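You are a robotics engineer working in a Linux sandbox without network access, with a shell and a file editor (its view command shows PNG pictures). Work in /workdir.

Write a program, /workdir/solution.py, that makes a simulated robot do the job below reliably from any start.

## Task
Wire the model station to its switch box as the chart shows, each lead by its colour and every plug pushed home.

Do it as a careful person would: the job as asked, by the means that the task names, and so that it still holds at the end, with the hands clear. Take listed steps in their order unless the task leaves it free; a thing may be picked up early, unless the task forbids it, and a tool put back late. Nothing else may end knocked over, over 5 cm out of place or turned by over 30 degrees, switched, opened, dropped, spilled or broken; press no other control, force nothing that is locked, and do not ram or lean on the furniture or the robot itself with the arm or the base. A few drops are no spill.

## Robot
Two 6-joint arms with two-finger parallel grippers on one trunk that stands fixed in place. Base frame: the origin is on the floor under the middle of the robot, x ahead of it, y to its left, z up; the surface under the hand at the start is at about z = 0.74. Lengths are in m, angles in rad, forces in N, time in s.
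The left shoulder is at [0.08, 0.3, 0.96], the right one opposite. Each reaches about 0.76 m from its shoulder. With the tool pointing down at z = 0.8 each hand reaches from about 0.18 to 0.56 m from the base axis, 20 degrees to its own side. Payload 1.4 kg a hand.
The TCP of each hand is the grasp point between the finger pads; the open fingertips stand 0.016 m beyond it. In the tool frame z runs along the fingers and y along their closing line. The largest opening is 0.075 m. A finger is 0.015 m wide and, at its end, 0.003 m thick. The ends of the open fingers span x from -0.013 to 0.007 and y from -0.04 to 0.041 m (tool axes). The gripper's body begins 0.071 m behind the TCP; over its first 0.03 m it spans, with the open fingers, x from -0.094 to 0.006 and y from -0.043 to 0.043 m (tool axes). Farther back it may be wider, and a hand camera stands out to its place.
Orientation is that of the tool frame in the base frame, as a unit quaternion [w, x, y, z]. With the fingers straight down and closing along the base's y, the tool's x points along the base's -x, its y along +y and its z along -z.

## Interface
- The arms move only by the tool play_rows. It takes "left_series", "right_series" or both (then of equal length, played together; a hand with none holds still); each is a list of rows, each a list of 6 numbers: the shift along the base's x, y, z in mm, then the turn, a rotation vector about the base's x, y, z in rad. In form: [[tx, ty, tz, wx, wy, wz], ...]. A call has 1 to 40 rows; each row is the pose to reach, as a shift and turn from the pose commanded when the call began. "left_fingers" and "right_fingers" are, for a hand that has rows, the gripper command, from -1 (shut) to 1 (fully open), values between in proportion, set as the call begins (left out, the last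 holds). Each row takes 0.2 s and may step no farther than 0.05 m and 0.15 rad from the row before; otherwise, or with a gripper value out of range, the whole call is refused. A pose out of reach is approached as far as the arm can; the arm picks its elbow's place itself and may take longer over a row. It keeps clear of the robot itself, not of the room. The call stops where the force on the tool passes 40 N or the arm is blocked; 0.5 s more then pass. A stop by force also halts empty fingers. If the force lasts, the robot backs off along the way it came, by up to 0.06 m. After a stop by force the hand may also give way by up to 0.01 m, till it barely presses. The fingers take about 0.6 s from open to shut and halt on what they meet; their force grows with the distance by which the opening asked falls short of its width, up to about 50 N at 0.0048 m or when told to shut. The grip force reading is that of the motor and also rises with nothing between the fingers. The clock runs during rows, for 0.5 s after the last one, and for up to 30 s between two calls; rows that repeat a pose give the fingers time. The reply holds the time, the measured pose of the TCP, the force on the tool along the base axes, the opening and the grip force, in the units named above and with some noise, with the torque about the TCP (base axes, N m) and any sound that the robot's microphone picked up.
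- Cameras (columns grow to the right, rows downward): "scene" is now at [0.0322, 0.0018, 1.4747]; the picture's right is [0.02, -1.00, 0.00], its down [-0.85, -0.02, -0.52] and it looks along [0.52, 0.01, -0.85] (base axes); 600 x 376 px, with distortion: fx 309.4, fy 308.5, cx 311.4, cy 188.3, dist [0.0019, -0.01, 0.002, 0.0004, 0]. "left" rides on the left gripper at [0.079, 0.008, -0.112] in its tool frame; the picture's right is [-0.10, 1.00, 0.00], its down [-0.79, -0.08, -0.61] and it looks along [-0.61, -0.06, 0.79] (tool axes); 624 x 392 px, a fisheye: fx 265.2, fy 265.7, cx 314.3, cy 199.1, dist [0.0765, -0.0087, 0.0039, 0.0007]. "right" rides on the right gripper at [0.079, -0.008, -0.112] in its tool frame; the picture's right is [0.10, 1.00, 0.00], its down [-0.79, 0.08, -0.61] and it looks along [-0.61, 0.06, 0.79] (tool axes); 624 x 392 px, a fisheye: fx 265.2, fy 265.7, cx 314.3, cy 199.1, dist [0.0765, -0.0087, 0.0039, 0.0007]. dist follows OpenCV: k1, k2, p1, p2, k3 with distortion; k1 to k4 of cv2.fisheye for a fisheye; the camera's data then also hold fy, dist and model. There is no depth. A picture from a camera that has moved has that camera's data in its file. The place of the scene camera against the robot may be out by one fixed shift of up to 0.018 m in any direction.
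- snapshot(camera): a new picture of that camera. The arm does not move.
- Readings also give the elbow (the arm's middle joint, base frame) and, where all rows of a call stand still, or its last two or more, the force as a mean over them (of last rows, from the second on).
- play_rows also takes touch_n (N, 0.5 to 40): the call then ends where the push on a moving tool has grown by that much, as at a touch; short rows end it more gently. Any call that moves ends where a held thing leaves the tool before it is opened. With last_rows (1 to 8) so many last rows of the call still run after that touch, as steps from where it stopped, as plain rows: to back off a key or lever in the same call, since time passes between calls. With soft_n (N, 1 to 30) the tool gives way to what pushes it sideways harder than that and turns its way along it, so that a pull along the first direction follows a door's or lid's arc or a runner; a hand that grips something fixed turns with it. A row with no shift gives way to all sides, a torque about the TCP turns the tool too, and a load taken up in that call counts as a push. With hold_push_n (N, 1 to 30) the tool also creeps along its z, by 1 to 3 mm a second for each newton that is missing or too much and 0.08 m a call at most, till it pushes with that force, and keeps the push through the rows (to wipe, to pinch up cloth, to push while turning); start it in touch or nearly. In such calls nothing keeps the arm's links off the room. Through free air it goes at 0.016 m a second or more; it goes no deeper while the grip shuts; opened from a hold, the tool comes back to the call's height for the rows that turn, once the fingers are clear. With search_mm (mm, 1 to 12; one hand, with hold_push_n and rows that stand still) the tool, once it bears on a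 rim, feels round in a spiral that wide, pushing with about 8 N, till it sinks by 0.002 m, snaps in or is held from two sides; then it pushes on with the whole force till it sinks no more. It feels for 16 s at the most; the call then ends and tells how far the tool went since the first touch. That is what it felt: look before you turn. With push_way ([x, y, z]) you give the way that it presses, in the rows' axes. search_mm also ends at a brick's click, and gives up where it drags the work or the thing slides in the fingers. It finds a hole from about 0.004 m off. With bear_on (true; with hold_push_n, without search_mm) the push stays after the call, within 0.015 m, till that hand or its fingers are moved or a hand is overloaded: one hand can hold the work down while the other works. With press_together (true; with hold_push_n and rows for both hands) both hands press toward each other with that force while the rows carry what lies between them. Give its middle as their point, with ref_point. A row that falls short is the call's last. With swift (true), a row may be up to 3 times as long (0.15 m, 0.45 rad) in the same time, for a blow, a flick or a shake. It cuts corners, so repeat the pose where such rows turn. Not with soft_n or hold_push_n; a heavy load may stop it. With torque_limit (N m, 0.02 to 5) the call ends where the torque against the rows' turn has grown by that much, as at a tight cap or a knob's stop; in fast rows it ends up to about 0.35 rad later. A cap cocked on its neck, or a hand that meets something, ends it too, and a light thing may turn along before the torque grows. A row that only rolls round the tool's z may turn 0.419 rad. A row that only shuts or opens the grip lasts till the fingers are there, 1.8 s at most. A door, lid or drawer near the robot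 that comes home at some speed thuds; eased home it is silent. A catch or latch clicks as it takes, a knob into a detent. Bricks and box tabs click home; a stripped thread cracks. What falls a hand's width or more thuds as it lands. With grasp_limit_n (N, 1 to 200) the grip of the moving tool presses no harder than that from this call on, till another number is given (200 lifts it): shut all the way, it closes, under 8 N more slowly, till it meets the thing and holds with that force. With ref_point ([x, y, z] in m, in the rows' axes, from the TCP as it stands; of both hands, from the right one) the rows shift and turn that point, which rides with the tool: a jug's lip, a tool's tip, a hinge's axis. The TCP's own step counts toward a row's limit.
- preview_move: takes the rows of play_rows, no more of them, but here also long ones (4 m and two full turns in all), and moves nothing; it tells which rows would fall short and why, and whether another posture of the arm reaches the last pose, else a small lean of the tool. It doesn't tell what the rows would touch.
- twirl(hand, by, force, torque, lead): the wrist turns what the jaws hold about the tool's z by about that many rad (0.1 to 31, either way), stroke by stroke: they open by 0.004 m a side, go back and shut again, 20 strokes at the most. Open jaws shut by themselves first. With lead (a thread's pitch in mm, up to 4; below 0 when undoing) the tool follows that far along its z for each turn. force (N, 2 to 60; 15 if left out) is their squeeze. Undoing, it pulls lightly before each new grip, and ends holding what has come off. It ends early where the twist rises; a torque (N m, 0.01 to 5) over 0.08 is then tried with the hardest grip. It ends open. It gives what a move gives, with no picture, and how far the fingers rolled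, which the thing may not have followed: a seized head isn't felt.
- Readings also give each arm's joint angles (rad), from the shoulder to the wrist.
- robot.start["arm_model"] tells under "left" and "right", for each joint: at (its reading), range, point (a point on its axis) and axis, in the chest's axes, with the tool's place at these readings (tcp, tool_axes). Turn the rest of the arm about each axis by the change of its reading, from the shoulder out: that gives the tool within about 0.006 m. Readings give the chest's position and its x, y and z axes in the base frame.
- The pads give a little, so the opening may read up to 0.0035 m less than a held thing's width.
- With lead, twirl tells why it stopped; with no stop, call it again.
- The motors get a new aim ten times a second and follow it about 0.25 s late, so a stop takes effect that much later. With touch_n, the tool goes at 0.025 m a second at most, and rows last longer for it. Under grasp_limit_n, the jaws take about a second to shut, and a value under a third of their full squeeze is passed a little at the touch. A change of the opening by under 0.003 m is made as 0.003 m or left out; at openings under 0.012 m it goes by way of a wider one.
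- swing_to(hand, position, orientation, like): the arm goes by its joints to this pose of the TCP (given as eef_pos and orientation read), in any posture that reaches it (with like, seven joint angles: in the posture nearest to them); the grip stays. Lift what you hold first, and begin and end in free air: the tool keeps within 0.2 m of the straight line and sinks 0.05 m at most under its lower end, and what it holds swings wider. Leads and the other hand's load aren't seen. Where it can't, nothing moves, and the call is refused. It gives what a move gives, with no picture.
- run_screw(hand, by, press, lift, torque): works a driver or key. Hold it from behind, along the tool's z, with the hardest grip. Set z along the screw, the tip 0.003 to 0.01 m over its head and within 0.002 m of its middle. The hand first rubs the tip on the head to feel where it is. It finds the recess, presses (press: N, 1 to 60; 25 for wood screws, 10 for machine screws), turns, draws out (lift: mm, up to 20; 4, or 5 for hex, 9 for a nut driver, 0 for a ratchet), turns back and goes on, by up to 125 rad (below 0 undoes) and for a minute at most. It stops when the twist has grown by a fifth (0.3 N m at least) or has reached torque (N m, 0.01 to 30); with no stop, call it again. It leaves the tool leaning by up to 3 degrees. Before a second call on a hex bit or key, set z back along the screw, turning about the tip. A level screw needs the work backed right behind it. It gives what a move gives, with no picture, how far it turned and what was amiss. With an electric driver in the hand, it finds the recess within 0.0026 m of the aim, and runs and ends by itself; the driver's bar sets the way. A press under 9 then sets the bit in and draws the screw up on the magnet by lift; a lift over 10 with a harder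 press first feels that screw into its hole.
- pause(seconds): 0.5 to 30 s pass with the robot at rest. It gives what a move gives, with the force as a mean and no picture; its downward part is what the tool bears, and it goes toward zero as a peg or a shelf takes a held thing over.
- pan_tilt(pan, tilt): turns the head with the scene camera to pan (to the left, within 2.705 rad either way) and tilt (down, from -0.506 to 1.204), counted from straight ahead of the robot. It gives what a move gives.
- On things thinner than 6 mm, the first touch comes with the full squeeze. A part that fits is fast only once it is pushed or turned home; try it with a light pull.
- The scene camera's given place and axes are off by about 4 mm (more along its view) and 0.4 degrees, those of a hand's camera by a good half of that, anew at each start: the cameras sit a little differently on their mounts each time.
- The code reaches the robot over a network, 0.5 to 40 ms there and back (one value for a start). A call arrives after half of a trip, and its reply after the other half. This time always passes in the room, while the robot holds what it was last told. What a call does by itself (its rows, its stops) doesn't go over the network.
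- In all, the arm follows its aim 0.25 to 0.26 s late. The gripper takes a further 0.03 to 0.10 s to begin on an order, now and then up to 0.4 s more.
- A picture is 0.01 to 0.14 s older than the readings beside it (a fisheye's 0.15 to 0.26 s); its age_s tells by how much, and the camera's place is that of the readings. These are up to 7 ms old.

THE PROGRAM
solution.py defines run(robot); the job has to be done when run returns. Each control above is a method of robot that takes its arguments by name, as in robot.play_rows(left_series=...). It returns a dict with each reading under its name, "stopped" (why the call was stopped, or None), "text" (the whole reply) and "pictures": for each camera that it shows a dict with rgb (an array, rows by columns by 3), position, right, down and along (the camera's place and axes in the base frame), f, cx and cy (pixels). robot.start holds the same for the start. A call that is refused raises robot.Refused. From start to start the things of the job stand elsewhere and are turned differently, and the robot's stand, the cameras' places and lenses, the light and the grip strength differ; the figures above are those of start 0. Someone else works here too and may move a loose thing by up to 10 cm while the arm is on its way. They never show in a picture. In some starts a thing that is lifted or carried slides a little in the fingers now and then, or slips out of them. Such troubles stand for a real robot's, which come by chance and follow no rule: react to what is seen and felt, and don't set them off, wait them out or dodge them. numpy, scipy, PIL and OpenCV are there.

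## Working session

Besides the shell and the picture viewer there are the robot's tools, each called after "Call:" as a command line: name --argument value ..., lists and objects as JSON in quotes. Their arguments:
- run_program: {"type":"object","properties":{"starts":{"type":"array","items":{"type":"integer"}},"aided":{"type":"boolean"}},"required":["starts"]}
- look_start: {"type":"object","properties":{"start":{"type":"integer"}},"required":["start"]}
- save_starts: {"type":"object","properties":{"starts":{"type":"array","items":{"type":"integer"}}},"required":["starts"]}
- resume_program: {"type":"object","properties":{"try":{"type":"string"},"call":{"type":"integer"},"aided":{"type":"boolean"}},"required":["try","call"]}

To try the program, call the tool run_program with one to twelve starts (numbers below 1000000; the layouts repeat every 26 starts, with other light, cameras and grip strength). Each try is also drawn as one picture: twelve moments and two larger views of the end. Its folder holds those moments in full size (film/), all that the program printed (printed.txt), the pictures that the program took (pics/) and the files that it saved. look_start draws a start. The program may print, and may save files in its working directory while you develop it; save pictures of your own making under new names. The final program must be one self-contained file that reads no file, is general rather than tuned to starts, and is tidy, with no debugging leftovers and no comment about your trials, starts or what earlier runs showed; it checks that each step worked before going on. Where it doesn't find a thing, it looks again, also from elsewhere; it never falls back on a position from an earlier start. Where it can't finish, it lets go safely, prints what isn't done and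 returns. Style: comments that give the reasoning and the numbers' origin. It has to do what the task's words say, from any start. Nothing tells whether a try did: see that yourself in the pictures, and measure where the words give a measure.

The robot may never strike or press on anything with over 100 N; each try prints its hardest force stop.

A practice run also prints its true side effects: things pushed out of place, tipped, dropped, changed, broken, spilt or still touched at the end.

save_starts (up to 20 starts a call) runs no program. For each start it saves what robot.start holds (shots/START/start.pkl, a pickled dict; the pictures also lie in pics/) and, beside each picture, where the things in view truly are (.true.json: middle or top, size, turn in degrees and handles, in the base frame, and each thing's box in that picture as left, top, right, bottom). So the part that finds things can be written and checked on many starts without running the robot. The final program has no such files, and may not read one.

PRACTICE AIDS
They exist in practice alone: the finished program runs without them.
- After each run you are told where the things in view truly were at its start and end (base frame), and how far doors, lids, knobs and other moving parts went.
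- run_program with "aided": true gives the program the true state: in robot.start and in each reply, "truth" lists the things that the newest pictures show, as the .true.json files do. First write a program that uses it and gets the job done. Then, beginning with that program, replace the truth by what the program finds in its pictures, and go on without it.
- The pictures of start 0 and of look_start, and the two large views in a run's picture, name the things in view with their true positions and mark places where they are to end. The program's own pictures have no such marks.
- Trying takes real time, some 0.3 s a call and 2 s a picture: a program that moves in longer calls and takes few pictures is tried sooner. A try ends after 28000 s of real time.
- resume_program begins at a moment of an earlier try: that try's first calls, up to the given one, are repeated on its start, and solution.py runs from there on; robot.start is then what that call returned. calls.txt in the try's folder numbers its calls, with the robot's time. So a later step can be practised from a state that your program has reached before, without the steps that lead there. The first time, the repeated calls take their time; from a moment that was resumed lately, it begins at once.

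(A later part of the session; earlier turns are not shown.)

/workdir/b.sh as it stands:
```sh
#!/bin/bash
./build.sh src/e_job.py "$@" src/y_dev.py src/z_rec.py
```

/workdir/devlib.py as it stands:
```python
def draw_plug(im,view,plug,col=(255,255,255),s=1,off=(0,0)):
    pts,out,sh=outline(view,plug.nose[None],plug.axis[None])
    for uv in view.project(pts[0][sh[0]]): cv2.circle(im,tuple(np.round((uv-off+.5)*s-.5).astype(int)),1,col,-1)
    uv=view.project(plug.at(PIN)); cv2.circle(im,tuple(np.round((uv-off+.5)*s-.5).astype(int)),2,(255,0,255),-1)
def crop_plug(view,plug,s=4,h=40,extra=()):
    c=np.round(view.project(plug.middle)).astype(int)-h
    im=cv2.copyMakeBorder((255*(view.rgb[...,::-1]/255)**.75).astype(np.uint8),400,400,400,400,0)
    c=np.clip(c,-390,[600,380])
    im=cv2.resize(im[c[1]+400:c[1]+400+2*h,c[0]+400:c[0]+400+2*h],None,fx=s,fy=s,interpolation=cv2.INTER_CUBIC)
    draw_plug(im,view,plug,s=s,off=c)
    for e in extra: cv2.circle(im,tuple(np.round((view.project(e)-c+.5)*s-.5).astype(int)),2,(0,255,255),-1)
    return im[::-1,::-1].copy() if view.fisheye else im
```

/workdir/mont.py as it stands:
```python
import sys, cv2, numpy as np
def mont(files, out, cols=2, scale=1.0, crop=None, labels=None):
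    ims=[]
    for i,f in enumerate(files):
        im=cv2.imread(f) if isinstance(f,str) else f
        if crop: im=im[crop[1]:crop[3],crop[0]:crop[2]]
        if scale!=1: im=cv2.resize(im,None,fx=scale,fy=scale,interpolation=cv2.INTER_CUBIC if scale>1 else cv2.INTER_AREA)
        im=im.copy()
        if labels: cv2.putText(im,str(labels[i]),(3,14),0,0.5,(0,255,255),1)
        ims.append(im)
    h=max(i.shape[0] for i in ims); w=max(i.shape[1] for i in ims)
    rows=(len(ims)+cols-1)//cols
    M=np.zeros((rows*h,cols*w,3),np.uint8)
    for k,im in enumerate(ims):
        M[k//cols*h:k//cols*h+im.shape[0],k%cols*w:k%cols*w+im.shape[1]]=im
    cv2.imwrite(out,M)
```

```bash
cd /workdir; sed -n '520,700p' src/e_job.py; cat src/y_dev.py src/z_rec.py build.sh
```

```text
    def take_hold(self, arm, target, depth):
        """Grips a plug afresh that stands in its socket, which lets it line itself up with the hole."""
        grip = Grip(arm, TILT)
        socket = Socket(arm, grip.held(), target, self.socket_axes(arm, grip.held(), target))
        arm.grip(0.02)
        arm.settle(*socket.pose(depth))
        arm.grip(0)
        self.check_grip(grip)
        socket.held = Plug(target.at(depth - PIN), target.axis).seen_from(*arm.pose())
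        return socket

    def push_home(self, socket):
        """Pushes ever harder until the plug snaps. A plug that is held askew jams, so it is gripped afresh between."""
        arm = socket.arm
        # Beyond 22 N the wrist would lag so far that the robot takes itself for blocked.
        for forces, nod in (((11, 14), 0), ((8, 12, 16, 19, 22), 0), ((10, 16, 22), 2), ((10, 16, 22), -2)):
            centre = socket.tip()[1:]
            for force in forces:
                if "snap" not in arm.sounds:
                    socket.press(force, min(socket.tip()[0] + 0.002, PIN + 0.001), *centre, rad(nod) * force / 22)
                    NOTE("push", force, socket.tip() * 1000, arm.force, arm.sounds)
            arm.move([arm.near(*socket.pose(min(socket.tip()[0], PIN) + 0.002, *centre)) + arm.lead], step=0.015, hold=2)
            depth = socket.tip()[0]
            NOTE("eased", socket.tip() * 1000, arm.gap, arm.sounds)
            # The catch begins 5 mm before home and lets no plug rest in its last millimetre.
            if "snap" in arm.sounds or depth > PIN - 0.001 and forces[-1] == 22:
                return
            socket = self.take_hold(arm, socket.target, min(depth, PIN - 0.002))
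        arm.go([socket.pose(-0.015)], step=0.005)
        raise Setback("the plug does not snap home")

    def insert(self, grip, colour, held):
        arm, end = grip.arm, self.open_ends(colour)[0]
        target = self.home(colour, end)
        R = self.socket_axes(arm, held, target)
        if R is None:
            raise Setback("the socket is out of this grip's reach")
        socket = Socket(arm, held, target, R)
        socket.colour = colour
        # 15 mm aside, the plug's rim shows against the plain face and not against the gold ring.
        aside = 0.015 * (arm.sign if (3 - WIRING[colour][end]) * arm.sign < 3 else -arm.sign)
        self.carry(grip, colour, *socket.pose(-0.022, aside), 0.085 + 0.02 * end)
        self.look(arm)
        socket.target = self.home(colour, end)
        arm.sounds = ""
        self.find_hole(grip, socket, self.feel_plug(socket, aside))
        self.push_home(socket)
        self.let_go(arm)
        self.seated.add((colour, end))

    def reseat(self, colour, end, out):
        """Pushes a plug home that stands out of its socket."""
        target = self.home(colour, end)
        for arm in sorted(self.arms, key=lambda arm: -arm.sign * target.nose[1]):
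            held = Grip(arm, TILT).held()
            R = self.socket_axes(arm, held, target)
            if R is not None:
                p, _ = Socket(arm, held, target, R).pose(PIN - out)
                self.travel(arm, p + 0.03 * UP, R, opening=0.024)
                self.look(arm)
                for height in (0.022, 0.016, 0.01, 0.004):
                    arm.step(p + height * UP, R)
                arm.sounds = ""
                try:
                    self.push_home(self.take_hold(arm, self.home(colour, end), PIN - out))
                finally:
                    self.let_go(arm)
                self.seated.add((colour, end))
                return

    def handle(self, colour, plug, grip, direct):
        """A plug goes into its socket, or to a better place."""
        arm = grip.arm
        NOTE("grip", colour, self.open_ends(colour), arm.side, grip.part, grip.margin, np.degrees([grip.tilt, grip.lean, grip.skew]), direct, plug.middle, [round(c) for c in plug.crowding.values()])
        try:
            held = self.pick(colour, plug, grip)
            twins, self.loose[colour] = self.loose[colour], []
            if direct:
                try:
                    self.insert(grip, colour, held)
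                    # The twin has been dragged along as far as the cord made it.
                    anchor = self.anchor(colour)
                    away = (twins[0] if twins else plug).middle - anchor
                    self.lost_at[colour] = anchor + away * min(1, (CORD - 0.02) / np.linalg.norm(away))
                    return
                except Setback as setback:
                    self.report(colour, setback)
                    self.failures.append((plug.middle, grip.part))
                    self.check_grip(grip)
            self.lay_down(grip, colour)
        except Setback:
            self.failures.append((plug.middle, grip.part))
            if arm.gap < grip.opening - 0.004:
                self.set_down(arm)
            raise

    def report(self, colour, setback):
        print(f"!{len(self.robot.calls)} {colour}: {setback}")

    def recover(self, colour, turn):
        """Looks for a plug that is neither home nor in the list."""
        self.search(colour, turn)
        if not self.loose[colour]:
            end = self.open_ends(colour)[0]
            out = self.standing_out(self.overlook(self.home(colour, end).middle, turn), colour, end)
            if out is None:
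                raise Setback("no free plug in sight")
            self.reseat(colour, end, max(out, 0))

    def inspect(self):
        """Looks at every plug that is taken to be home, and strikes those that are not."""
        outs = {place: [] for place in self.seated}
        for turn in (0, 45, -25):
            for place in sorted(outs, key=lambda place: self.home(*place).nose[1]):
                if not any(out < 0.0015 for out in outs[place]):
                    middle = self.home(*place).middle
                    view = self.overlook(middle, turn)
                    for other in outs:
                        if np.linalg.norm(self.home(*other).middle - middle) < 0.12:
                            out = self.standing_out(view, *other)
                            outs[other] += [] if out is None else [out]
        for place, seen in outs.items():
            if not any(out < 0.0015 for out in seen):
                self.report(place[0], f"not seen home at end {place[1]} {seen}")
                self.seated.remove(place)
                self.lost_at[place[0]] = self.home(*place).middle
                if seen:
                    self.reseat(*place, float(np.median(seen)))

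    def run(self):
        self.calibrate()
        self.search()
        setbacks = dict.fromkeys(WIRING, 0)
        for _ in range(150):
            todo = [colour for colour in WIRING if self.open_ends(colour) and setbacks[colour] < 8]
            if not todo:
                self.inspect()
                break
            try:
                missing = [colour for colour in todo if not self.loose[colour] and setbacks[colour] <= min(map(setbacks.get, todo)) + 1]
                if missing:
                    colour = missing[0]
                    self.recover(colour, 40 * (setbacks[colour] % 2))
                    continue
                options = [(*self.plan(colour, plug), colour, plug) for colour in todo for plug in self.loose[colour]]
                cost, grip, direct, colour, plug = min(options, key=lambda option: option[0] + setbacks[option[3]])
                if grip is None:
                    self.loose[colour] = []
                    raise Setback("the plug cannot be reached")
                if plug.seen < self.handled:
                    plug.seen = self.handled
                    self.survey(plug.middle)
                else:
                    NOTE("options", [(o[3], round(o[0], 1)) for o in options])
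                    self.handle(colour, plug, grip, direct)
            except Setback as setback:
                setbacks[colour] += 1
                self.report(colour, setback)
        for arm in self.arms:
            self.park(arm)
        print("!seated", len(self.seated), self.handled, sum(setbacks.values()))


def run(robot):
    Job(robot).run()


LOG = []
def TRACE(arm, q):
    LOG.append(("move", arm.side, q.copy(), arm.q.copy(), len(arm.robot.calls) - 1))
    r = arm.reply
    if r["stopped"] or "out of reach" in r["text"]:
        print("STOP", len(arm.robot.calls), [l for l in r["text"].split("\n") if "stopped" in l or "reach" in l])
def SEEN(job, arm, v):
    v.call = len(job.robot.calls) - 1
    LOG.append(("view", "", arm.side, v.call, v.p, v.R, arm.pose(), arm.gap, job.tints[arm], job.robot.last.get("truth"), job.rig.state, v.tracked, getattr(v, "fit", None)))
def HELD(job, arm, v, colour, held, tag):
    LOG.append(("held", tag, colour, v.call, held.nose.copy(), held.axis.copy()))
def NOTE(*a):
    def f(x):
        if isinstance(x, (float, np.floating)): return "%.4g" % x
        if isinstance(x, (list, tuple)): return "(" + " ".join(f(y) for y in x) + ")"
        if isinstance(x, np.ndarray): return "[" + " ".join(("%.4f" if np.abs(x).max() < 1.001 else "%.1f") % y for y in x) + "]"
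        return str(x)
    print(len(_REC[0].calls), *[f(x) for x in a], flush=True)
def _truth(job, colour):
    return [(np.array(t["centre"]), t["tilt"]) for t in job.robot.last.get("truth") or [] if colour + " plug" in t["name"]] or ""
Job.truth = _truth
_REC = []


import pickle as _pk, traceback as _tb
np.set_printoptions(precision=4, suppress=True, linewidth=200)
class _Rec:
    def __init__(s, robot):
        s.robot, s.calls, s.start, s.Refused = robot, [], robot.start, robot.Refused
    def __getattr__(s, name):
        def call(**k):
            r = getattr(s.robot, name)(**k)
            d = dict(r)
            if d.get("pictures"):
                d["pictures"] = {c: {**p, "rgb": cv2.imencode(".png", np.asarray(p["rgb"], np.uint8))[1]} for c, p in d["pictures"].items()}
            s.calls.append((name, k, d))
            if name == 'snapshot': s.last = r
            return r
        return call
_run = run
def run(robot):
    rec = _Rec(robot); _REC.append(rec)
    import sys, io
    out, sys.stdout = sys.stdout, open("dev.txt", "w")
    try:
        _run(rec)
    except Exception:
        print(_tb.format_exc()); raise
    finally:
        sys.stdout.close(); sys.stdout = out
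        print("".join(l for l in open("dev.txt") if l.startswith("!"))[-600:])
        _pk.dump((dict(robot.start), rec.calls, globals().get("LOG")), open("log.pkl", "wb"))
#!/bin/bash
# usage: build.sh [extra files]
cat src/a_geom.py src/b_arm.py src/c_rig.py src/d_plug.py "$@" > solution.py
python -m py_compile solution.py
```

```bash
cd /workdir; cat src/c_rig.py src/d_plug.py | cut -c1-200 | head -400
```

```text
# ---------------------------------------------------------------- station and switch box

CELL = 0.0006  # m a pixel in straightened faces: about what a hand's camera resolves when close


class Unit:
    """The station or the box. pose is x, y and yaw of the foot of its front's middle; local x leads into it."""

    def __init__(self, pitch, socket_z, width, height, depth):
        self.pitch, self.socket_z = pitch, socket_z
        self.width, self.height, self.depth = width, height, depth
        self.pose = np.zeros(3)

    def world(self, local, pose=None):
        x, y, yaw = self.pose if pose is None else pose
        return np.asarray(local, float) @ rotm(yaw * UP).T + [x, y, TABLE]

    def local(self, points):
        return (np.asarray(points, float) - [*self.pose[:2], TABLE]) @ rotm(self.pose[2] * UP)

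    def socket(self, k):
        """Socket k, counted from the left and from 0."""
        return self.world([0, (3 - k) * self.pitch, self.socket_z])

    def distance(self, points):
        """Of points from the unit's block."""
        half = np.array([self.depth, self.width, self.height]) / 2
        return np.linalg.norm(np.maximum(np.abs(self.local(points) - half * [1, 0, 1]) - half, 0), axis=-1)


class Face:
    """A unit's front or top as a straightened picture, with marks that can be found again."""

    RIM = 50   # cells around the face
    HALF = 15  # a mark is a patch of 19 mm, enough for a socket's ring

    def __init__(self, owner, top=False):
        self.owner = owner
        rim = self.RIM * CELL
        self.across = np.array([0, -CELL, 0])
        if top:
            self.normal, self.down, tall = UP, np.array([-CELL, 0, 0]), owner.depth
            self.origin = np.array([owner.depth + rim, owner.width / 2 + rim, owner.height])
        else:
            self.normal, self.down, tall = np.array([-1.0, 0, 0]), -CELL * UP, owner.height
            self.origin = np.array([0, owner.width / 2 + rim, owner.height + rim])
        self.points = lattice(self.origin, self.across, self.down,
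                              int(owner.width / CELL) + 2 * self.RIM, int(tall / CELL) + 2 * self.RIM)
        self.texture, self.marks = None, []
        self.total, self.weights = 0.0, 1e-9

    def cell(self, local):
        return tuple(int(round((local - self.origin) @ way / CELL ** 2)) for way in (self.across, self.down))

    def sketch(self, labels):
        """Draws a front from its measures: 14.6 mm gold rings, on the station in 59 by 40 mm white labels."""
        owner = self.owner
        y, z = self.points[..., 1], self.points[..., 2]
        dy, dz = (y / owner.pitch + 0.5) % 1 * owner.pitch - owner.pitch / 2, z - owner.socket_z
        beyond = np.abs(y) > 3.5 * owner.pitch
        layers = [(np.minimum(owner.width / 2 - np.abs(y), z), (0.15, 0.15) if labels else (0.85, 0.85))]
        if labels:
            layers += [(np.minimum(0.0295 - np.abs(dy), 0.0198 - np.abs(dz - 0.0047)) - beyond, (1, 1)),
                       (np.minimum(0.026 - np.abs(dy), 0.005 - np.abs(dz - 0.0175)) - beyond, (0.65, 0.65))]
        layers += [(0.0073 - np.hypot(dy, dz) - beyond, (0.8, 0.25)),
                   (0.0022 - np.hypot(dy, dz) - beyond, (0.15, 0.15))]
        image = np.full(y.shape + (2,), (0.9, 0.75))  # the table's tone
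        for depth, tone in layers:
            image += np.clip(depth / CELL + 0.5, 0, 1)[..., None] * (tone - image)
        self.texture = cv2.GaussianBlur(image.astype(np.float32), (0, 0), 1.5)
        self.marks = [self.cell([0, k * owner.pitch, owner.socket_z]) for k in range(-3, 4)]
        if labels:
            self.marks += [self.cell([0, (k + 0.5) * owner.pitch, owner.socket_z - 0.013]) for k in range(-4, 4)]

    def gather(self, view):
        """Adds a tracked picture to the face's mean picture; near and square views count most."""
        points = self.owner.world(self.points)
        rays = self.owner.local(view.p) - self.points
        weight = view.sees(points) * (np.maximum(rays @ self.normal, 0) / (rays ** 2).sum(-1) ** 1.25) ** 3
        weight = cv2.GaussianBlur(cv2.erode(weight, np.ones((15, 15))), (0, 0), 3)[..., None]
        self.total, self.weights = self.total + weight * view.sample(view.tone, points), self.weights + weight

    def learn(self, marks):
        """Adds marks in the lettering, so that the face can be tracked when plugs hide its rings."""
        self.texture = (self.total / self.weights).astype(np.float32)
        self.marks = self.marks + [self.cell(mark) for mark in marks]

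    def matches(self, view, reach):
        """Looks for each mark within reach (m) of where it should be: (unit, place on it, pixel)."""
        if not self.marks:
            return []
        h, r = self.HALF, int(reach / CELL)
        cols, rows = np.array(self.marks).T
        places = self.points[rows, cols]
        facing = unit(self.owner.local(view.p) - places) @ self.normal > 0.22
        found = []
        for i, j, place, ok in zip(cols, rows, places, facing & view.sees(self.owner.world(places))):
            if not ok:
                continue
            corner = place - (h + r) * (self.across + self.down)
            side = 2 * (h + r) + 1
            patch = view.sample(view.tone, self.owner.world(lattice(corner, self.across, self.down, side, side)))
            fit = cv2.matchTemplate(patch, self.texture[j - h:j + h + 1, i - h:i + h + 1], cv2.TM_CCOEFF_NORMED)
            _, score, _, (a, b) = cv2.minMaxLoc(fit)
            if score > 0.78 and 0 < a < 2 * r and 0 < b < 2 * r:
                seen = (place + (a - r + vertex(fit[b, a - 1:a + 2])) * self.across
                        + (b - r + vertex(fit[b - 1:b + 2, a])) * self.down)
                found.append((self.owner, place, view.project(self.owner.world(seen))))
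        return found

    def slide(self, view, pose, sideways, upward):
        """Slides the whole face in its plane over a picture: the best likeness and its shift."""
        k = 4
        cut = np.s_[self.RIM:-self.RIM + 12:k, self.RIM - 12:-self.RIM + 12:k]
        model = np.ascontiguousarray(cv2.GaussianBlur(self.texture, (0, 0), 2.5)[cut])
        nx, ny = int(sideways / CELL / k), int(upward / CELL / k)
        corner = self.points[cut][0, 0] - k * (nx * self.across + ny * self.down)
        points = lattice(corner, k * self.across, k * self.down, model.shape[1] + 2 * nx, model.shape[0] + 2 * ny)
        fit = cv2.matchTemplate(view.sample(view.tone, self.owner.world(points, pose)), model, cv2.TM_CCOEFF_NORMED)
        _, score, _, (a, b) = cv2.minMaxLoc(fit)
        return score, k * ((a - nx) * self.across + (b - ny) * self.down)


class Rig:
    """Station and box, which are screwed down and so also serve to calibrate the arms.

    One Kalman filter holds their poses and both arms' errors; every picture that shows them improves it.
    """

    GAP = 0.105  # from the box's front to the station's, as built; refined by the filter
    # What the model of an arm leaves unexplained in one picture (m, rad).
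    UNEXPLAINED = np.array([0.0007] * 3 + [0.0025] * 3)

    def __init__(self, arms):
        self.arms = arms
        self.station = Unit(pitch=0.062, socket_z=0.0575, width=0.454, height=0.085, depth=0.13)
        self.box = Unit(pitch=0.042, socket_z=0.018, width=0.316, height=0.0334, depth=0.0445)
        self.front, self.box_front, self.box_top = Face(self.station), Face(self.box), Face(self.box, top=True)
        self.front.sketch(labels=True)
        self.box_front.sketch(labels=False)
        # The scene camera places both to 15 mm and 1 degree, and much better against each other.
        both, each = np.diag([0.015, 0.015, 0.02]) ** 2, np.diag([0.002, 0.002, 0.005]) ** 2
        self.information = np.diag(np.r_[np.ones(6), Arm.SPREAD, Arm.SPREAD] ** -2.0)
        self.information[:6, :6] = np.linalg.inv(np.block([[both + each, both], [both, both + each]]))

    @property
    def state(self):
        return np.r_[self.station.pose, self.box.pose, self.arms[0].errors, self.arms[1].errors]

    @state.setter
    def state(self, x):
        self.station.pose, self.box.pose, self.arms[0].errors, self.arms[1].errors = np.split(x.copy(), [3, 6, 24])

    def distance(self, points):
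        """Of points from the box with its lugs, the station, the models on its top and the chart behind it."""
        local = self.station.local(points)
        blocks = [((0.0, 0.13), 0.227, 0.085), ((0.012, 0.13), 0.22, 0.17), ((0.13, 0.25), 0.24, 0.4),
                  ((-self.GAP, -0.06), 0.158, 0.034), ((-0.093, -0.072), 0.18, 0.005)]
        return np.min([np.linalg.norm(np.maximum(np.maximum([x0, -half, -1] - local, local - [x1, half, top]), 0), axis=-1)
                       for (x0, x1), half, top in blocks], 0)

    def hides(self, view, points):
        """Whether the rig covers points near the table or stands between them and a camera."""
        rays = view.p - points
        rays = rays / rays[..., 2:]
        return np.any([self.distance(points + rays * height) < 0.002 for height in (0, 0.026, 0.075, 0.15)], 0)

    def locate(self, view):
        """The station's pose in a scene picture, coarse to fine, and how well it fits."""
        best, pose = -1.0, np.array([0.52, 0.0, 0.0])
        for depth, turn, count, sideways in ((0.20, 0.4, (41, 11), 0.3), (0.008, 0.05, (9, 11), 0.015)):
            start = pose
            for dx in np.linspace(-depth, depth, count[0]):
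                for yaw in np.linspace(-turn, turn, count[1]):
                    trial = start + [dx, 0, yaw]
                    score, shift = self.front.slide(view, trial, sideways, 0)
                    if score > best:
                        best, pose = score, np.r_[self.station.world(shift, trial)[:2], trial[2]]
        return pose, best

    def set(self, pose):
        self.station.pose = pose.copy()
        self.box.pose = np.r_[self.station.world([-self.GAP, 0, 0])[:2], pose[2]]

    def lock(self, arm, view):
        """First contact of an uncalibrated camera, which may be 6 degrees and 2 cm off, with the rig."""
        middle = self.station.socket(3)
        ray = unit(middle - view.p)

        def aim(sideways, upward):
            score, shift = self.front.slide(view, self.station.pose, sideways, upward)
            seen = unit(self.station.world(self.station.local(middle) + shift) - view.p)
            view.R = rotm(np.cross(seen, ray)) @ view.R
            return score, view.p, view.R

        _, p, R = aim(0, 0.06)
        guesses = []
        for nearer in np.linspace(-0.024, 0.024, 7):
            for roll in rad(np.linspace(-6, 6, 9)):
                view.p, view.R = p + nearer * ray, rotm(ray * roll) @ R
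                aim(0.05, 0.012)
                guesses.append(aim(0.01, 0.005))
        for _, view.p, view.R in sorted(guesses, key=lambda guess: -guess[0])[:8]:
            # The labels repeat, but 17 of the 22 sketched marks fit only if both rows are matched the right way.
            if self.track(arm, view, (0.012, 0.006, 0.003), least=17):
                return True
        return False

    def track(self, arm, view, reaches=(0.007, 0.003), least=7, learn=True):
        """Corrects the camera's pose and the filter by the marks in a picture. False if too few fit.

        An arm that presses on something bends, so the filter must not learn from such a picture.
        """
        before, rest = self.state, arm.rest
        for reach in reaches:
            found = [m for face in (self.front, self.box_front, self.box_top) for m in face.matches(view, reach)]
            if len(found) < 7:
                break
            information, misses = self.adjust(arm, view, found, before)
        else:
            view.fit = (int((misses < 1.2).sum()), len(found), float(np.median(misses)))  # DEV
            if (misses < 1.2).sum() >= max(least, 0.6 * len(found)):
                if learn:
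                    self.information = information
                else:
                    self.state = before
                    arm.pin(view)
                return True
        self.state, arm.rest = before, rest
        arm.place(view)
        return False

    def adjust(self, arm, view, found, before):
        """Gauss-Newton on the filter's state and this picture's own six unknowns, deaf to wrong matches."""
        n = len(before)
        prior = np.zeros((n + 6, n + 6))
        prior[:n, :n], prior[n:, n:] = self.information, np.diag(self.UNEXPLAINED ** -2)
        pixels = np.array([m[2] for m in found])
        first = 6 + 18 * self.arms.index(arm)
        change = np.zeros(n + 6)
        for scale in (30, 8, 3, 1.5, 0.8, 0.6, 0.6, None):
            self.state = before + change[:n]
            arm.rest = (np.zeros(3), np.eye(3))
            arm.place(view)
            view.p, view.R = view.p + change[n:n + 3], rotm(change[n + 3:]) @ view.R
            arm.pin(view)
            points = np.array([owner.world(place) for owner, place, _ in found])
            at = view.project(points)
            misses = np.linalg.norm(pixels - at, axis=1)
            if scale is None:
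                break
            slope = np.stack([(view.project(points + 1e-5 * e) - at) / 1e-5 for e in np.eye(3)], -1)
            H = np.zeros((len(found), 2, n + 6))
            H[..., n:] = np.concatenate([-slope, np.cross(slope, (points - view.p)[:, None])], -1)
            H[..., first:first + 18] = H[..., n:] @ arm.sensitivity(view)
            for row, point, gradient, (owner, _, _) in zip(H, points, slope, found):
                k = 0 if owner is self.station else 3
                row[:, k:k + 2] = gradient[:, :2]
                row[:, k + 2] = gradient @ np.cross(UP, point - owner.world([0, 0, 0]))
            # Marks match to about 0.4 pixels.
            weights = np.repeat(1 / (1 + (misses / scale) ** 2), 2) / 0.4 ** 2
            H = H.reshape(-1, n + 6)
            total = prior + H.T * weights @ H
            change += np.linalg.solve(total, H.T * weights @ (pixels - at).ravel() - prior @ change)
        return total[:n, :n] - total[:n, n:] @ np.linalg.solve(total[n:, n:], total[n:, :n]), misses

    def gather(self, view):
        self.front.gather(view)
        self.box_top.gather(view)

    def learn(self):
        station, box = self.station, self.box
        self.front.learn([[0, k * station.pitch + dy, station.socket_z + 0.0145]
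                                 for k in range(-3, 4) for dy in (-0.016, 0.016)])
        self.box_top.learn([[0.0145, k * box.pitch, box.height] for k in range(-3, 4)]
                           + [[0.036, dy, box.height] for dy in (-0.03, -0.01, 0.01, 0.03)])


# ---------------------------------------------------------------- plugs

PIN, BODY, CONE, RADIUS = 0.014, 0.024, 0.012, 0.006  # a plug's parts, measured in close pictures
LYING = TABLE + RADIUS
# Points of a plug's outline: place along the axis, radius, degrees round the rim (0 is the front's middle).
RIMS = np.array([(s, RADIUS, a) for a in (90, -90) for s in np.linspace(-BODY, 0, 6)]
                + [(0, RADIUS, a) for a in (-65, -45, -28, -10, 10, 28, 45, 65)]
                + [(-BODY, RADIUS, a) for a in (115, -115, 135, -135, 152, -152)]
                + [(-BODY - f * CONE, 0.004 - 0.002 * f, a) for f in (0.35, 0.6, 0.85) for a in (90, -90)])
SIDES = np.repeat(np.eye(4, dtype=bool), [6, 6, 8, 12], 1)  # which of them are the two flanks, the nose and the tail
# Each lead's colour as a share of the table's, which cancels the light's and the camera's cast.
COLOURS = {"red": (0.85, 0.27, 0.26), "yellow": (1.11, 1.03, 0.47), "green": (0.40, 0.70, 0.42),
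           "blue": (0.35, 0.56, 1.12), "orange": (1.07, 0.67, 0.34), "black": (0.2, 0.2, 0.2),
           "purple": (0.68, 0.42, 1.05)}
CHROMA = np.array([[1, -1, 0], [1, 1, -2]]) / np.sqrt([[2], [6]])


def table_colour(view, rig):
    """The bare table's colour: the commonest one on the top around the box."""
    points = rig.box.world(lattice(np.array([-0.14, -0.45, 0]), np.array([0, 0.006, 0]), np.array([0.006, 0, 0]), 150, 55))
    seen = view.sample(view.rgb, points)[view.sees(points)]
    seen = seen[(seen[:, 0] > 0.6 * np.percentile(seen[:, 0], 80)) & (seen[:, 2] < 0.9 * seen[:, 0])] if len(seen) else seen
    return np.median(seen, 0) if len(seen) > 100 else None


def even_out(view, table):
    """Gives a picture its colours as shares of the table's, with shadows and the lens's falloff taken out."""
    rgb = cv2.GaussianBlur(view.rgb, (0, 0), 0.6) / table
    light = rgb.mean(-1, keepdims=True)
    # A shadow darkens all channels nearly alike, and by less than 60 %.
    bare = (np.linalg.norm(rgb @ CHROMA.T, axis=-1) < 0.09 * light[..., 0]) & (light[..., 0] > 0.4) & (view.free > 0)
    weight = cv2.erode(bare.astype(np.float32), np.ones((3, 3)))[..., None]
    total, weights = (cv2.GaussianBlur(x, (0, 0), 9).reshape(x.shape) for x in (rgb * weight, weight))
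    view.shares = (rgb * (weights + 0.02) / (total + 0.02)).astype(np.float32)
    view.dark = np.clip((0.8 - view.shares.max(-1)) / 0.3, 0, 1)
    # Held against its neighbourhood's peak, a pale cord comes out as wide as a vivid one. Grain stays under 0.1.
    odd = np.hypot(np.linalg.norm(view.shares @ CHROMA.T, axis=-1), np.maximum(0.7 - view.shares.mean(-1), 0))
    view.clutter = np.clip((odd / np.maximum(cv2.dilate(odd, np.ones((5, 5))), 0.25) - 0.4) / 0.2, 0, 1).astype(np.float32)


def colour_map(view, colour):
    """How much each pixel looks like a lead of this colour, from 0 to about 1."""
    if colour not in view.maps:
        chroma, light = view.shares @ CHROMA.T, view.shares.mean(-1)
        strength = np.linalg.norm(chroma, axis=-1)
        if colour == "black":
            # Shadows are lit by the beige table, so they are browner than the plug, and its highlight is bluer.
            tone = cv2.GaussianBlur(4 * view.shares[..., 0] - 3 * view.shares[..., 2], (0, 0), 0.6)
            share = np.clip((0.6 - tone) / 0.35, 0, 1) * view.dark * np.clip(2.5 - strength / 0.06, 0, 1)
        else:
            own = CHROMA @ COLOURS[colour]
            off = wrap(np.arctan2(chroma[..., 1], chroma[..., 0]) - np.arctan2(own[1], own[0]))
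            # Red, orange and yellow lie 26 degrees of hue apart, blue and purple 35; green stands alone.
            width = rad({"green": 32, "blue": 19, "purple": 19}.get(colour, 14))
            full = np.linalg.norm(own) / (np.mean(COLOURS[colour]) + 0.5)
            share = strength / (light + 0.5) / full
            if colour in ("blue", "purple"):
                share = (share - 0.35) / 0.65  # against the beige table, white is a pale blue
            share = np.clip(share, 0, 1) * np.exp(-(off / width) ** 4)
        view.maps[colour] = share.astype(np.float32)
    return view.maps[colour]


class Plug:
    """nose is the middle of the body's front, axis points along the pin."""

    def __init__(self, nose, axis, score=0.0):
        self.nose, self.axis, self.score = np.array(nose, float), unit(axis), score
        self.crowding, self.seen, self.plans = {}, -1, {}

    @property
    def yaw(self):
        return np.arctan2(self.axis[1], self.axis[0])

    def at(self, ahead):
        return self.nose + np.multiply.outer(ahead, self.axis)

    @property
    def middle(self):
        return self.at(-BODY / 2)

    def moved(self, p, R):
        return Plug(R @ self.nose + p, R @ self.axis, self.score)

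    def seen_from(self, p, R):
        return Plug(R.T @ (self.nose - p), R.T @ self.axis, self.score)


def outline(view, noses, axes):
    """Points on the outlines of plugs as a camera sees them, the outward directions there, and which show."""
    rays = unit(noses - axes * BODY / 2 - view.p)
    cos = (rays * axes).sum(-1)[:, None]
    side = unit(np.cross(axes, rays))
    ahead = unit(axes - cos * rays)
    cos, sin = np.abs(cos), np.sqrt(1 - cos ** 2)
    along, radius, angle = RIMS[:, 0], RIMS[:, 1], rad(RIMS[:, 2])
    across, forward = radius * np.sin(angle), radius * np.cos(angle) * cos
    points = (noses[:, None] + along[:, None] * axes[:, None] + across[:, None] * side[:, None]
              + forward[..., None] * ahead[:, None])
    square = np.abs(np.cos(angle)) < 0.01
    out = unit((np.where(square, 1, cos + 0.15) * np.sin(angle))[..., None] * side[:, None]
               + np.cos(angle)[:, None] * ahead[:, None])
    # The cone hides the middle of the rear rim, unless the rim hides the cone.
    behind = (-BODY - along) * sin - forward
    shows = np.where(along < -BODY, behind > RADIUS * cos * 0.9,
                     (along > -BODY) | square | (np.abs(across) > 0.0042) | (RADIUS * cos > 0.6 * CONE * sin))
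    return points, out, shows


def contrasts(view, colour, noses, axes, blur):
    """For points on each pose's outline: how much more of the colour lies just inside than just outside."""
    share = colour_map(view, colour)
    points, out, shows = outline(view, noses, axes)
    step = np.minimum(blur * np.linalg.norm(noses - view.p, axis=1) / view.f[0], 0.7 * RADIUS)[:, None, None]
    inner, outer = view.project(points - step * out), view.project(points + step * out)
    outside = view.pick(share, outer)
    if colour == "black":  # anything dark counts a little, or the table's edge would pass for a plug
        outside = np.maximum(outside, 0.4 * view.pick(view.dark, outer))
    contrast = view.pick(share, inner) - outside
    # What a finger covers says nothing either way.
    return np.where(view.pick(view.free, inner) & view.pick(view.free, outer), contrast, 0.25), shows
```

```bash
cd /workdir; cat src/d_plug.py | sed -n '120,230p'; cat dv.py; cat t25.py
```

```text
    contrast = view.pick(share, inner) - outside
    # What a finger covers says nothing either way.
    return np.where(view.pick(view.free, inner) & view.pick(view.free, outer), contrast, 0.25), shows


def outline_scores(view, colour, noses, axes, blur, shows=None):
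    contrast, showing = contrasts(view, colour, noses, axes, blur)
    counts = showing if shows is None else shows
    core = view.sample(colour_map(view, colour), noses[:, None] + np.linspace(-BODY, 0, 7)[1:-1, None] * axes[:, None])
    return 0.8 * (contrast * counts).sum(1) / counts.sum(1) + 0.2 * core.mean(1)


def plug_score(view, colour, nose, axis):
    """From 0 to 1. A cord, a shadow or an edge fits some sides of the outline, only a plug fits all four."""
    (contrast,), (shows,) = contrasts(view, colour, nose[None], axis[None], 2)
    sides = [contrast[side & shows].mean() for side in SIDES if (side & shows).any()]
    return float(np.mean(sides) + min(sides)) / 2


def fit_plug(views, colour, guess, search, trust=None):
    """Fits a plug's pose to pictures by sampling poses and closing in on the best ones.

    search and trust are spreads about the guess: along, sideways, up (m), yaw, pitch (rad). The first is where to
    look; the second what is known beforehand, which settles what one picture cannot show, such as the distance.
    """
    random = np.random.default_rng(0)
    search = np.array(search, float)
    trust = search * 4 if trust is None else np.array(trust, float)
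    side = unit(np.cross(UP, guess.axis))
    frame = np.array([guess.axis, side, np.cross(guess.axis, side)])

    def poses(x):
        axes = heading(x[:, 3], x[:, 4]) @ frame
        return guess.middle + x[:, :3] @ frame + axes * BODY / 2, axes

    mean, spread, shows = np.zeros(5), np.diag(search ** 2), {}
    for blur, count in ((4, 1500), (3, 600), (2.5, 400), (2, 300)) + ((1.4, 300),) * 5:
        x = np.vstack([mean, mean + random.standard_normal((count, 5)) @ np.linalg.cholesky(spread + 1e-14 * np.eye(5)).T])
        if blur < 2 and not shows:
            shows = {view: outline(view, *poses(x[:1]))[2].repeat(count + 1, 0) for view in views}
        scores = sum(outline_scores(view, colour, *poses(x), blur, shows.get(view)) for view in views)
        best = x[np.argsort(0.01 * ((x / trust) ** 2).sum(1) - scores)[:24]]
        mean, spread = best.mean(0), 2 * np.cov(best.T) + 0.02 * np.diag(np.diag(spread))
    nose, axis = poses(mean[None])
    return Plug(nose[0], axis[0], max(plug_score(view, colour, nose[0], axis[0]) for view in views[-1:]))


def spot_plugs(view, colour, points, useful):
    """The plugs of a colour that lie on the useful part of a level lattice of points."""
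    cell, half = points[0, 1, 0] - points[0, 0, 0], 14
    share = view.sample(colour_map(view, colour), points)
    share[~view.sees(points)] = 0.4 if colour == "black" else 0
    x, y = np.meshgrid(*[np.arange(-half, half + 1) * cell] * 2)
    yaws = rad(np.arange(0, 180, 15))
    fits = []
    for yaw in yaws:
        along, across = np.abs(x * np.cos(yaw) + y * np.sin(yaw)), np.abs(y * np.cos(yaw) - x * np.sin(yaw))
        body = (along < BODY / 2) & (across < RADIUS - 0.001)
        flanks = (along < BODY / 2 + 0.004) & (across > RADIUS + 0.002) & (across < RADIUS + 0.007)
        ends = (along > BODY / 2 + 0.006) & (along < BODY / 2 + 0.012) & (across < RADIUS + 0.002)
        kernel = body / body.sum() - 0.7 * flanks / flanks.sum() - 0.3 * ends / ends.sum()
        fits.append(cv2.filter2D(share, -1, kernel.astype(np.float32)))
    best = np.max(fits, 0) * useful
    peaks = np.argwhere((best > 0.25) & (best == cv2.dilate(best.astype(np.float64), np.ones((9, 9)))))
    plugs = []
    for j, i in sorted(peaks, key=lambda peak: -best[tuple(peak)])[:5]:
        axis = heading(yaws[np.argmax([fit[j, i] for fit in fits])])
        both = [fit_plug([view], colour, Plug(points[j, i] + way * BODY / 2, way), (0.003, 0.002, 1e-4, 0.15, 1e-3))
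                for way in (axis, -axis)]
        plug = max(both, key=lambda plug: plug.score + 0.3 * cord_evidence(view, colour, plug))
        if colour == "black":  # much else is black, but has neither a cord nor bare table around it
            ring = plug.middle + 0.025 * heading(rad(np.arange(0, 360, 10)))
            plug.score -= (max(view.sample(view.clutter * view.free, ring).mean() - 0.25, 0)
                           + max(0.3 - cord_evidence(view, colour, plug), 0))
        plugs.append(plug)
    return [plug for plug in plugs if plug.score > 0.35]


def cord_evidence(view, colour, plug):
    """Colour behind a plug, where its cone and cord must be, less colour where its bare pin must be."""
    share = colour_map(view, colour)
    beyond = np.linspace(0.006, 0.018, 7)
    return float(view.sample(share, plug.at(-BODY - beyond)).mean() - view.sample(share, plug.at(beyond)).mean())



def find_nose(view, plug, reach):
    """Moves a held plug across its axis until its front rim fits the picture of that hand's camera.

    The fingers hide or shade the rest of it. Every lead is dark in at least one colour channel, the background is not.
    """
    cell = 0.00025
    top = unit(view.p - plug.nose - plug.axis * ((view.p - plug.nose) @ plug.axis))
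    side = np.cross(top, plug.axis)
    half, n = int(RADIUS / cell) + 10, int(reach / cell)
    corner = plug.nose - (half + n) * cell * (side + top)
    points = lattice(corner, cell * side, cell * top, 2 * (half + n) + 1, 2 * (half + n) + 1)
    pale = np.log(view.sample(view.shares.min(-1), points) + 0.3)
    x, y = np.meshgrid(*[np.arange(-half, half + 1) * cell] * 2)
    beyond = (np.hypot(x, y) - RADIUS) / 0.0009
    # The finger on the camera's side hides the rim from about 50 degrees on.
    kernel = beyond * np.exp(-beyond ** 2) * (np.abs(np.arctan2(x, y)) < rad(52))
    kernel = np.where(kernel > 0, kernel / kernel[kernel > 0].sum(), -kernel / kernel[kernel < 0].sum())
    fit = cv2.matchTemplate(pale, kernel.astype(np.float32), cv2.TM_CCORR)
    _, score, _, (a, b) = cv2.minMaxLoc(fit[:, n // 2:n + n // 2 + 1])  # the fingers keep it centred
    return Plug(plug.nose + cell * ((a + n // 2 - n) * side + (b - n) * top), plug.axis, score)
import pickle,time,sys,json,glob
from mont import *
for f in ('a_geom','b_arm','c_rig','d_plug'): exec(open(f'src/{f}.py').read())
exec(open('devlib.py').read())
np.set_printoptions(precision=4,suppress=True,linewidth=200)
def load(run):
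    d=sorted(glob.glob(f'runs/{run}*'))[-1]
    st,C,L=pickle.load(open(d+'/log.pkl','rb'))
    return st,C,L
def picture(C,i):
    (c,p),=C[i][2]['pictures'].items()
    return {**p,'rgb':cv2.imdecode(p['rgb'],1)}
def logview(C,l):
    v=View(picture(C,l[3])); v.p,v.R=l[4],l[5]; v.table=l[8]; v.tag=l[1]; v.hand=l[6]; v.gap=l[7]; v.truth=l[9]; v.state=l[10]
    p,R=v.hand
    for sg in (1,-1): v.cover(((np.vstack([FINGER*[1,0,1],FINGER])+[0,v.gap/2,0])*[1,sg,1])@R.T+p,2)
    v.free[int(0.74*len(v.free)):]=0
    even_out(v,v.table); v.call=l[3]; return v
def zoom(view,pt,s=6,h=30,pts=(),w=None,gamma=.7):
    w=w or h
    c=np.round(view.project(pt)).astype(int)-[w,h]
    im=cv2.copyMakeBorder((255*(view.rgb[...,::-1]/255)**gamma).astype(np.uint8),400,400,400,400,0)
    c=np.clip(c,-390,[600,380])
    im=cv2.resize(im[c[1]+400:c[1]+400+2*h,c[0]+400:c[0]+400+2*w],None,fx=s,fy=s,interpolation=cv2.INTER_CUBIC)
    for e in pts: cv2.circle(im,tuple(np.round((view.project(e)-c+.5)*s-.5).astype(int)),2,(0,255,255),-1)
    return im[::-1,::-1].copy() if view.fisheye else im
from dv import *
st,C,L=load(sys.argv[1])
I=[int(x) for x in sys.argv[2:]]
ims=[];lab=[]
for i in I:
    while C[i-1][0]!='snapshot': i+=1
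    p=picture(C,i-1); im=(255*(p['rgb'][...,::-1]/255)**.75).astype(np.uint8)
    ims.append(im[::-1,::-1][70:].copy() if p.get('model')=='fisheye' else im); lab.append(i)
mont(ims,'v/a.png',3 if len(I)>4 else 2,0.8 if len(I)>4 else 1.1,labels=lab)
```

```bash
cd /workdir; ./b.sh
```

```text
(no output)
```

Call:
run_program --starts '[4,21]' --aided true

```text
start 4: the program ran to its end; ended at 2925 s after 2031 calls; force stops 2, the hardest at 40 N; side effects: none; picture: runs/014_start4/film.png
truly, at the start (base frame, m): red lead middle [0.398, 0.241, 0.743]; red plug middle [0.344, 0.166, 0.746], turned 150.0 degrees; red plug middle [0.381, 0.15, 0.746], turned -15.0 degrees; yellow lead middle [0.319, 0.346, 0.743]; yellow plug middle [0.338, 0.255, 0.746], turned 29.0 degrees; yellow plug middle [0.373, 0.272, 0.746], turned -162.0 degrees; green lead middle [0.48, 0.351, 0.743]; green plug middle [0.475, 0.259, 0.746], turned -177.0 degrees; green plug middle [0.515, 0.266, 0.746], turned -176.0 degrees; blue lead middle [0.578, 0.381, 0.743]; blue plug middle [0.589, 0.289, 0.746], turned 23.0 degrees; blue plug middle [0.626, 0.302, 0.746], turned 47.0 degrees; orange lead middle [0.329, -0.325, 0.743]; orange plug middle [0.309, -0.235, 0.746], turned 7.0 degrees; orange plug middle [0.349, -0.235, 0.746], turned 7.0 degrees; black lead middle [0.435, -0.339, 0.743]
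truly, at the end (base frame, m): red lead middle [0.324, 0.152, 0.75]; red plug middle [0.401, 0.193, 0.746], turned 90.0 degrees; red plug middle [0.408, 0.126, 0.758], turned 124.0 degrees; yellow lead middle [0.396, 0.169, 0.793]; yellow plug middle [0.408, 0.084, 0.758], turned 77.0 degrees; yellow plug middle [0.514, 0.186, 0.798], turned 89.0 degrees; green lead middle [0.333, 0.295, 0.744]; green plug middle [0.422, 0.264, 0.746], turned -107.0 degrees; green plug middle [0.387, 0.237, 0.746], turned -118.0 degrees; blue lead middle [0.341, 0.073, 0.744]; blue plug middle [0.409, 0.0, 0.758], turned 92.0 degrees; blue plug middle [0.409, 0.069, 0.746], turned 20.0 degrees; orange lead middle [0.418, -0.126, 0.765]; orange plug middle [0.514, -0.186, 0.798], turned 89.0 degrees; orange plug middle [0.409, -0.042, 0.758], turned -77.0 degrees; black lead middle [0.405, -0.028, 0.785]
 where it should
!1917 purple: the plug does not meet the face where it should
!1926 purple: the arm was stopped
!1927 green: the arm was stopped
!1928 green: the arm was stopped
!1929 green: the arm was stopped
!1930 blue: the arm was stopped
!1931 purple: the arm was stopped
!1932 blue: the arm was stopped
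!1933 purple: the arm was stopped
!1936 blue: the plug is not where it was
!2007 purple: the plug does not meet the face where it should
!2013 purple: the arm was stopped
!2014 blue: the arm was stopped
!2015 blue: the arm was stopped
!2030 black: not seen home at end 1 []
!seated 7 33 32

start 21: the program crashed; ended at 1911 s after 1490 calls; force stops 0; side effects: none; picture: runs/014_start21/film.png
truly, at the start (base frame, m): red lead middle [0.43, 0.482, 0.743]; red plug middle [0.369, 0.412, 0.746], turned 148.0 degrees; red plug middle [0.404, 0.393, 0.746], turned 152.0 degrees; yellow lead middle [0.489, 0.489, 0.743]; yellow plug middle [0.461, 0.402, 0.746], turned -15.0 degrees; yellow plug middle [0.5, 0.396, 0.746], turned 17.0 degrees; green lead middle [0.456, 0.396, 0.743]; green plug middle [0.42, 0.311, 0.746], turned 11.0 degrees; green plug middle [0.459, 0.304, 0.746], turned 158.0 degrees; blue lead middle [0.624, 0.515, 0.743]; blue plug middle [0.65, 0.426, 0.746], turned 33.0 degrees; blue plug middle [0.685, 0.446, 0.746], turned 57.0 degrees; orange lead middle [0.419, -0.193, 0.743]; orange plug middle [0.399, -0.104, 0.746], turned 10.0 degrees; orange plug middle [0.439, -0.103, 0.746], turned 5.0 degrees; black lead middle [0.49, -0.259, 0.743]
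truly, at the end (base frame, m): red lead middle [0.452, 0.259, 0.766]; red plug middle [0.564, 0.224, 0.798], turned -106.0 degrees; red plug middle [0.459, 0.226, 0.758], turned -88.0 degrees; yellow lead middle [0.455, 0.253, 0.762]; yellow plug middle [0.563, 0.286, 0.798], turned 110.0 degrees; yellow plug middle [0.459, 0.184, 0.758], turned 92.0 degrees; green lead middle [0.477, 0.123, 0.776]; green plug middle [0.459, 0.142, 0.758], turned 93.0 degrees; green plug middle [0.564, 0.038, 0.798], turned 91.0 degrees; blue lead middle [0.444, 0.158, 0.765]; blue plug middle [0.564, 0.162, 0.798], turned -83.0 degrees; blue plug middle [0.459, 0.1, 0.758], turned 88.0 degrees; orange lead middle [0.461, -0.029, 0.764]; orange plug middle [0.562, -0.086, 0.798], turned 87.0 degrees; orange plug middle [0.459, 0.058, 0.758], turned -35.0 degrees; black lead middle [0.453, 0.079, 0.766]
e: the plug does not snap home
!843 purple: the cord is caught
!850 blue: out of reach
!1116 purple: the plug does not meet the face where it should
!1170 purple: the plug does not meet the face where it should
!1339 purple: the fingers do not hold the plug by its body (0.0 m)
!1343 purple: something lies beside the plug
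!1357 purple: the fingers do not hold the plug by its cord (0.0 m)
!1433 black: not seen home at end 1 []
!1433 blue: not seen home at end 1 [0.002011046435917492, 0.002069723702432166, 0.0017194631741435562, 0.0018461207635087709, 0.002528652147619561, 0.0022693163060124124]

Traceback (most recent call last):
  File "solution.py", line 1617, in run
    _run(rec)
    ~~~~^^^^^
  File "solution.py", line 1569, in run
    Job(robot).run()
    ~~~~~~~~~~~~~~^^
  File "solution.py", line 1541, in run
    self.inspect()
    ~~~~~~~~~~~~^^
  File "solution.py", line 1532, in inspect
    self.reseat(*place, float(np.median(seen)))
    ~~~~~~~~~~~^^^^^^^^^^^^^^^^^^^^^^^^^^^^^^^^
  File "solution.py", line 1469, in reseat
    self.push_home(self.take_hold(arm, self.home(colour, end), PIN - out))
    ~~~~~~~~~~~~~~^^^^^^^^^^^^^^^^^^^^^^^^^^^^^^^^^^^^^^^^^^^^^^^^^^^^^^^^
  File "solution.py", line 1434, in push_home
    raise Setback("the plug does not snap home")
<run_path>.Setback: the plug does not snap home
```

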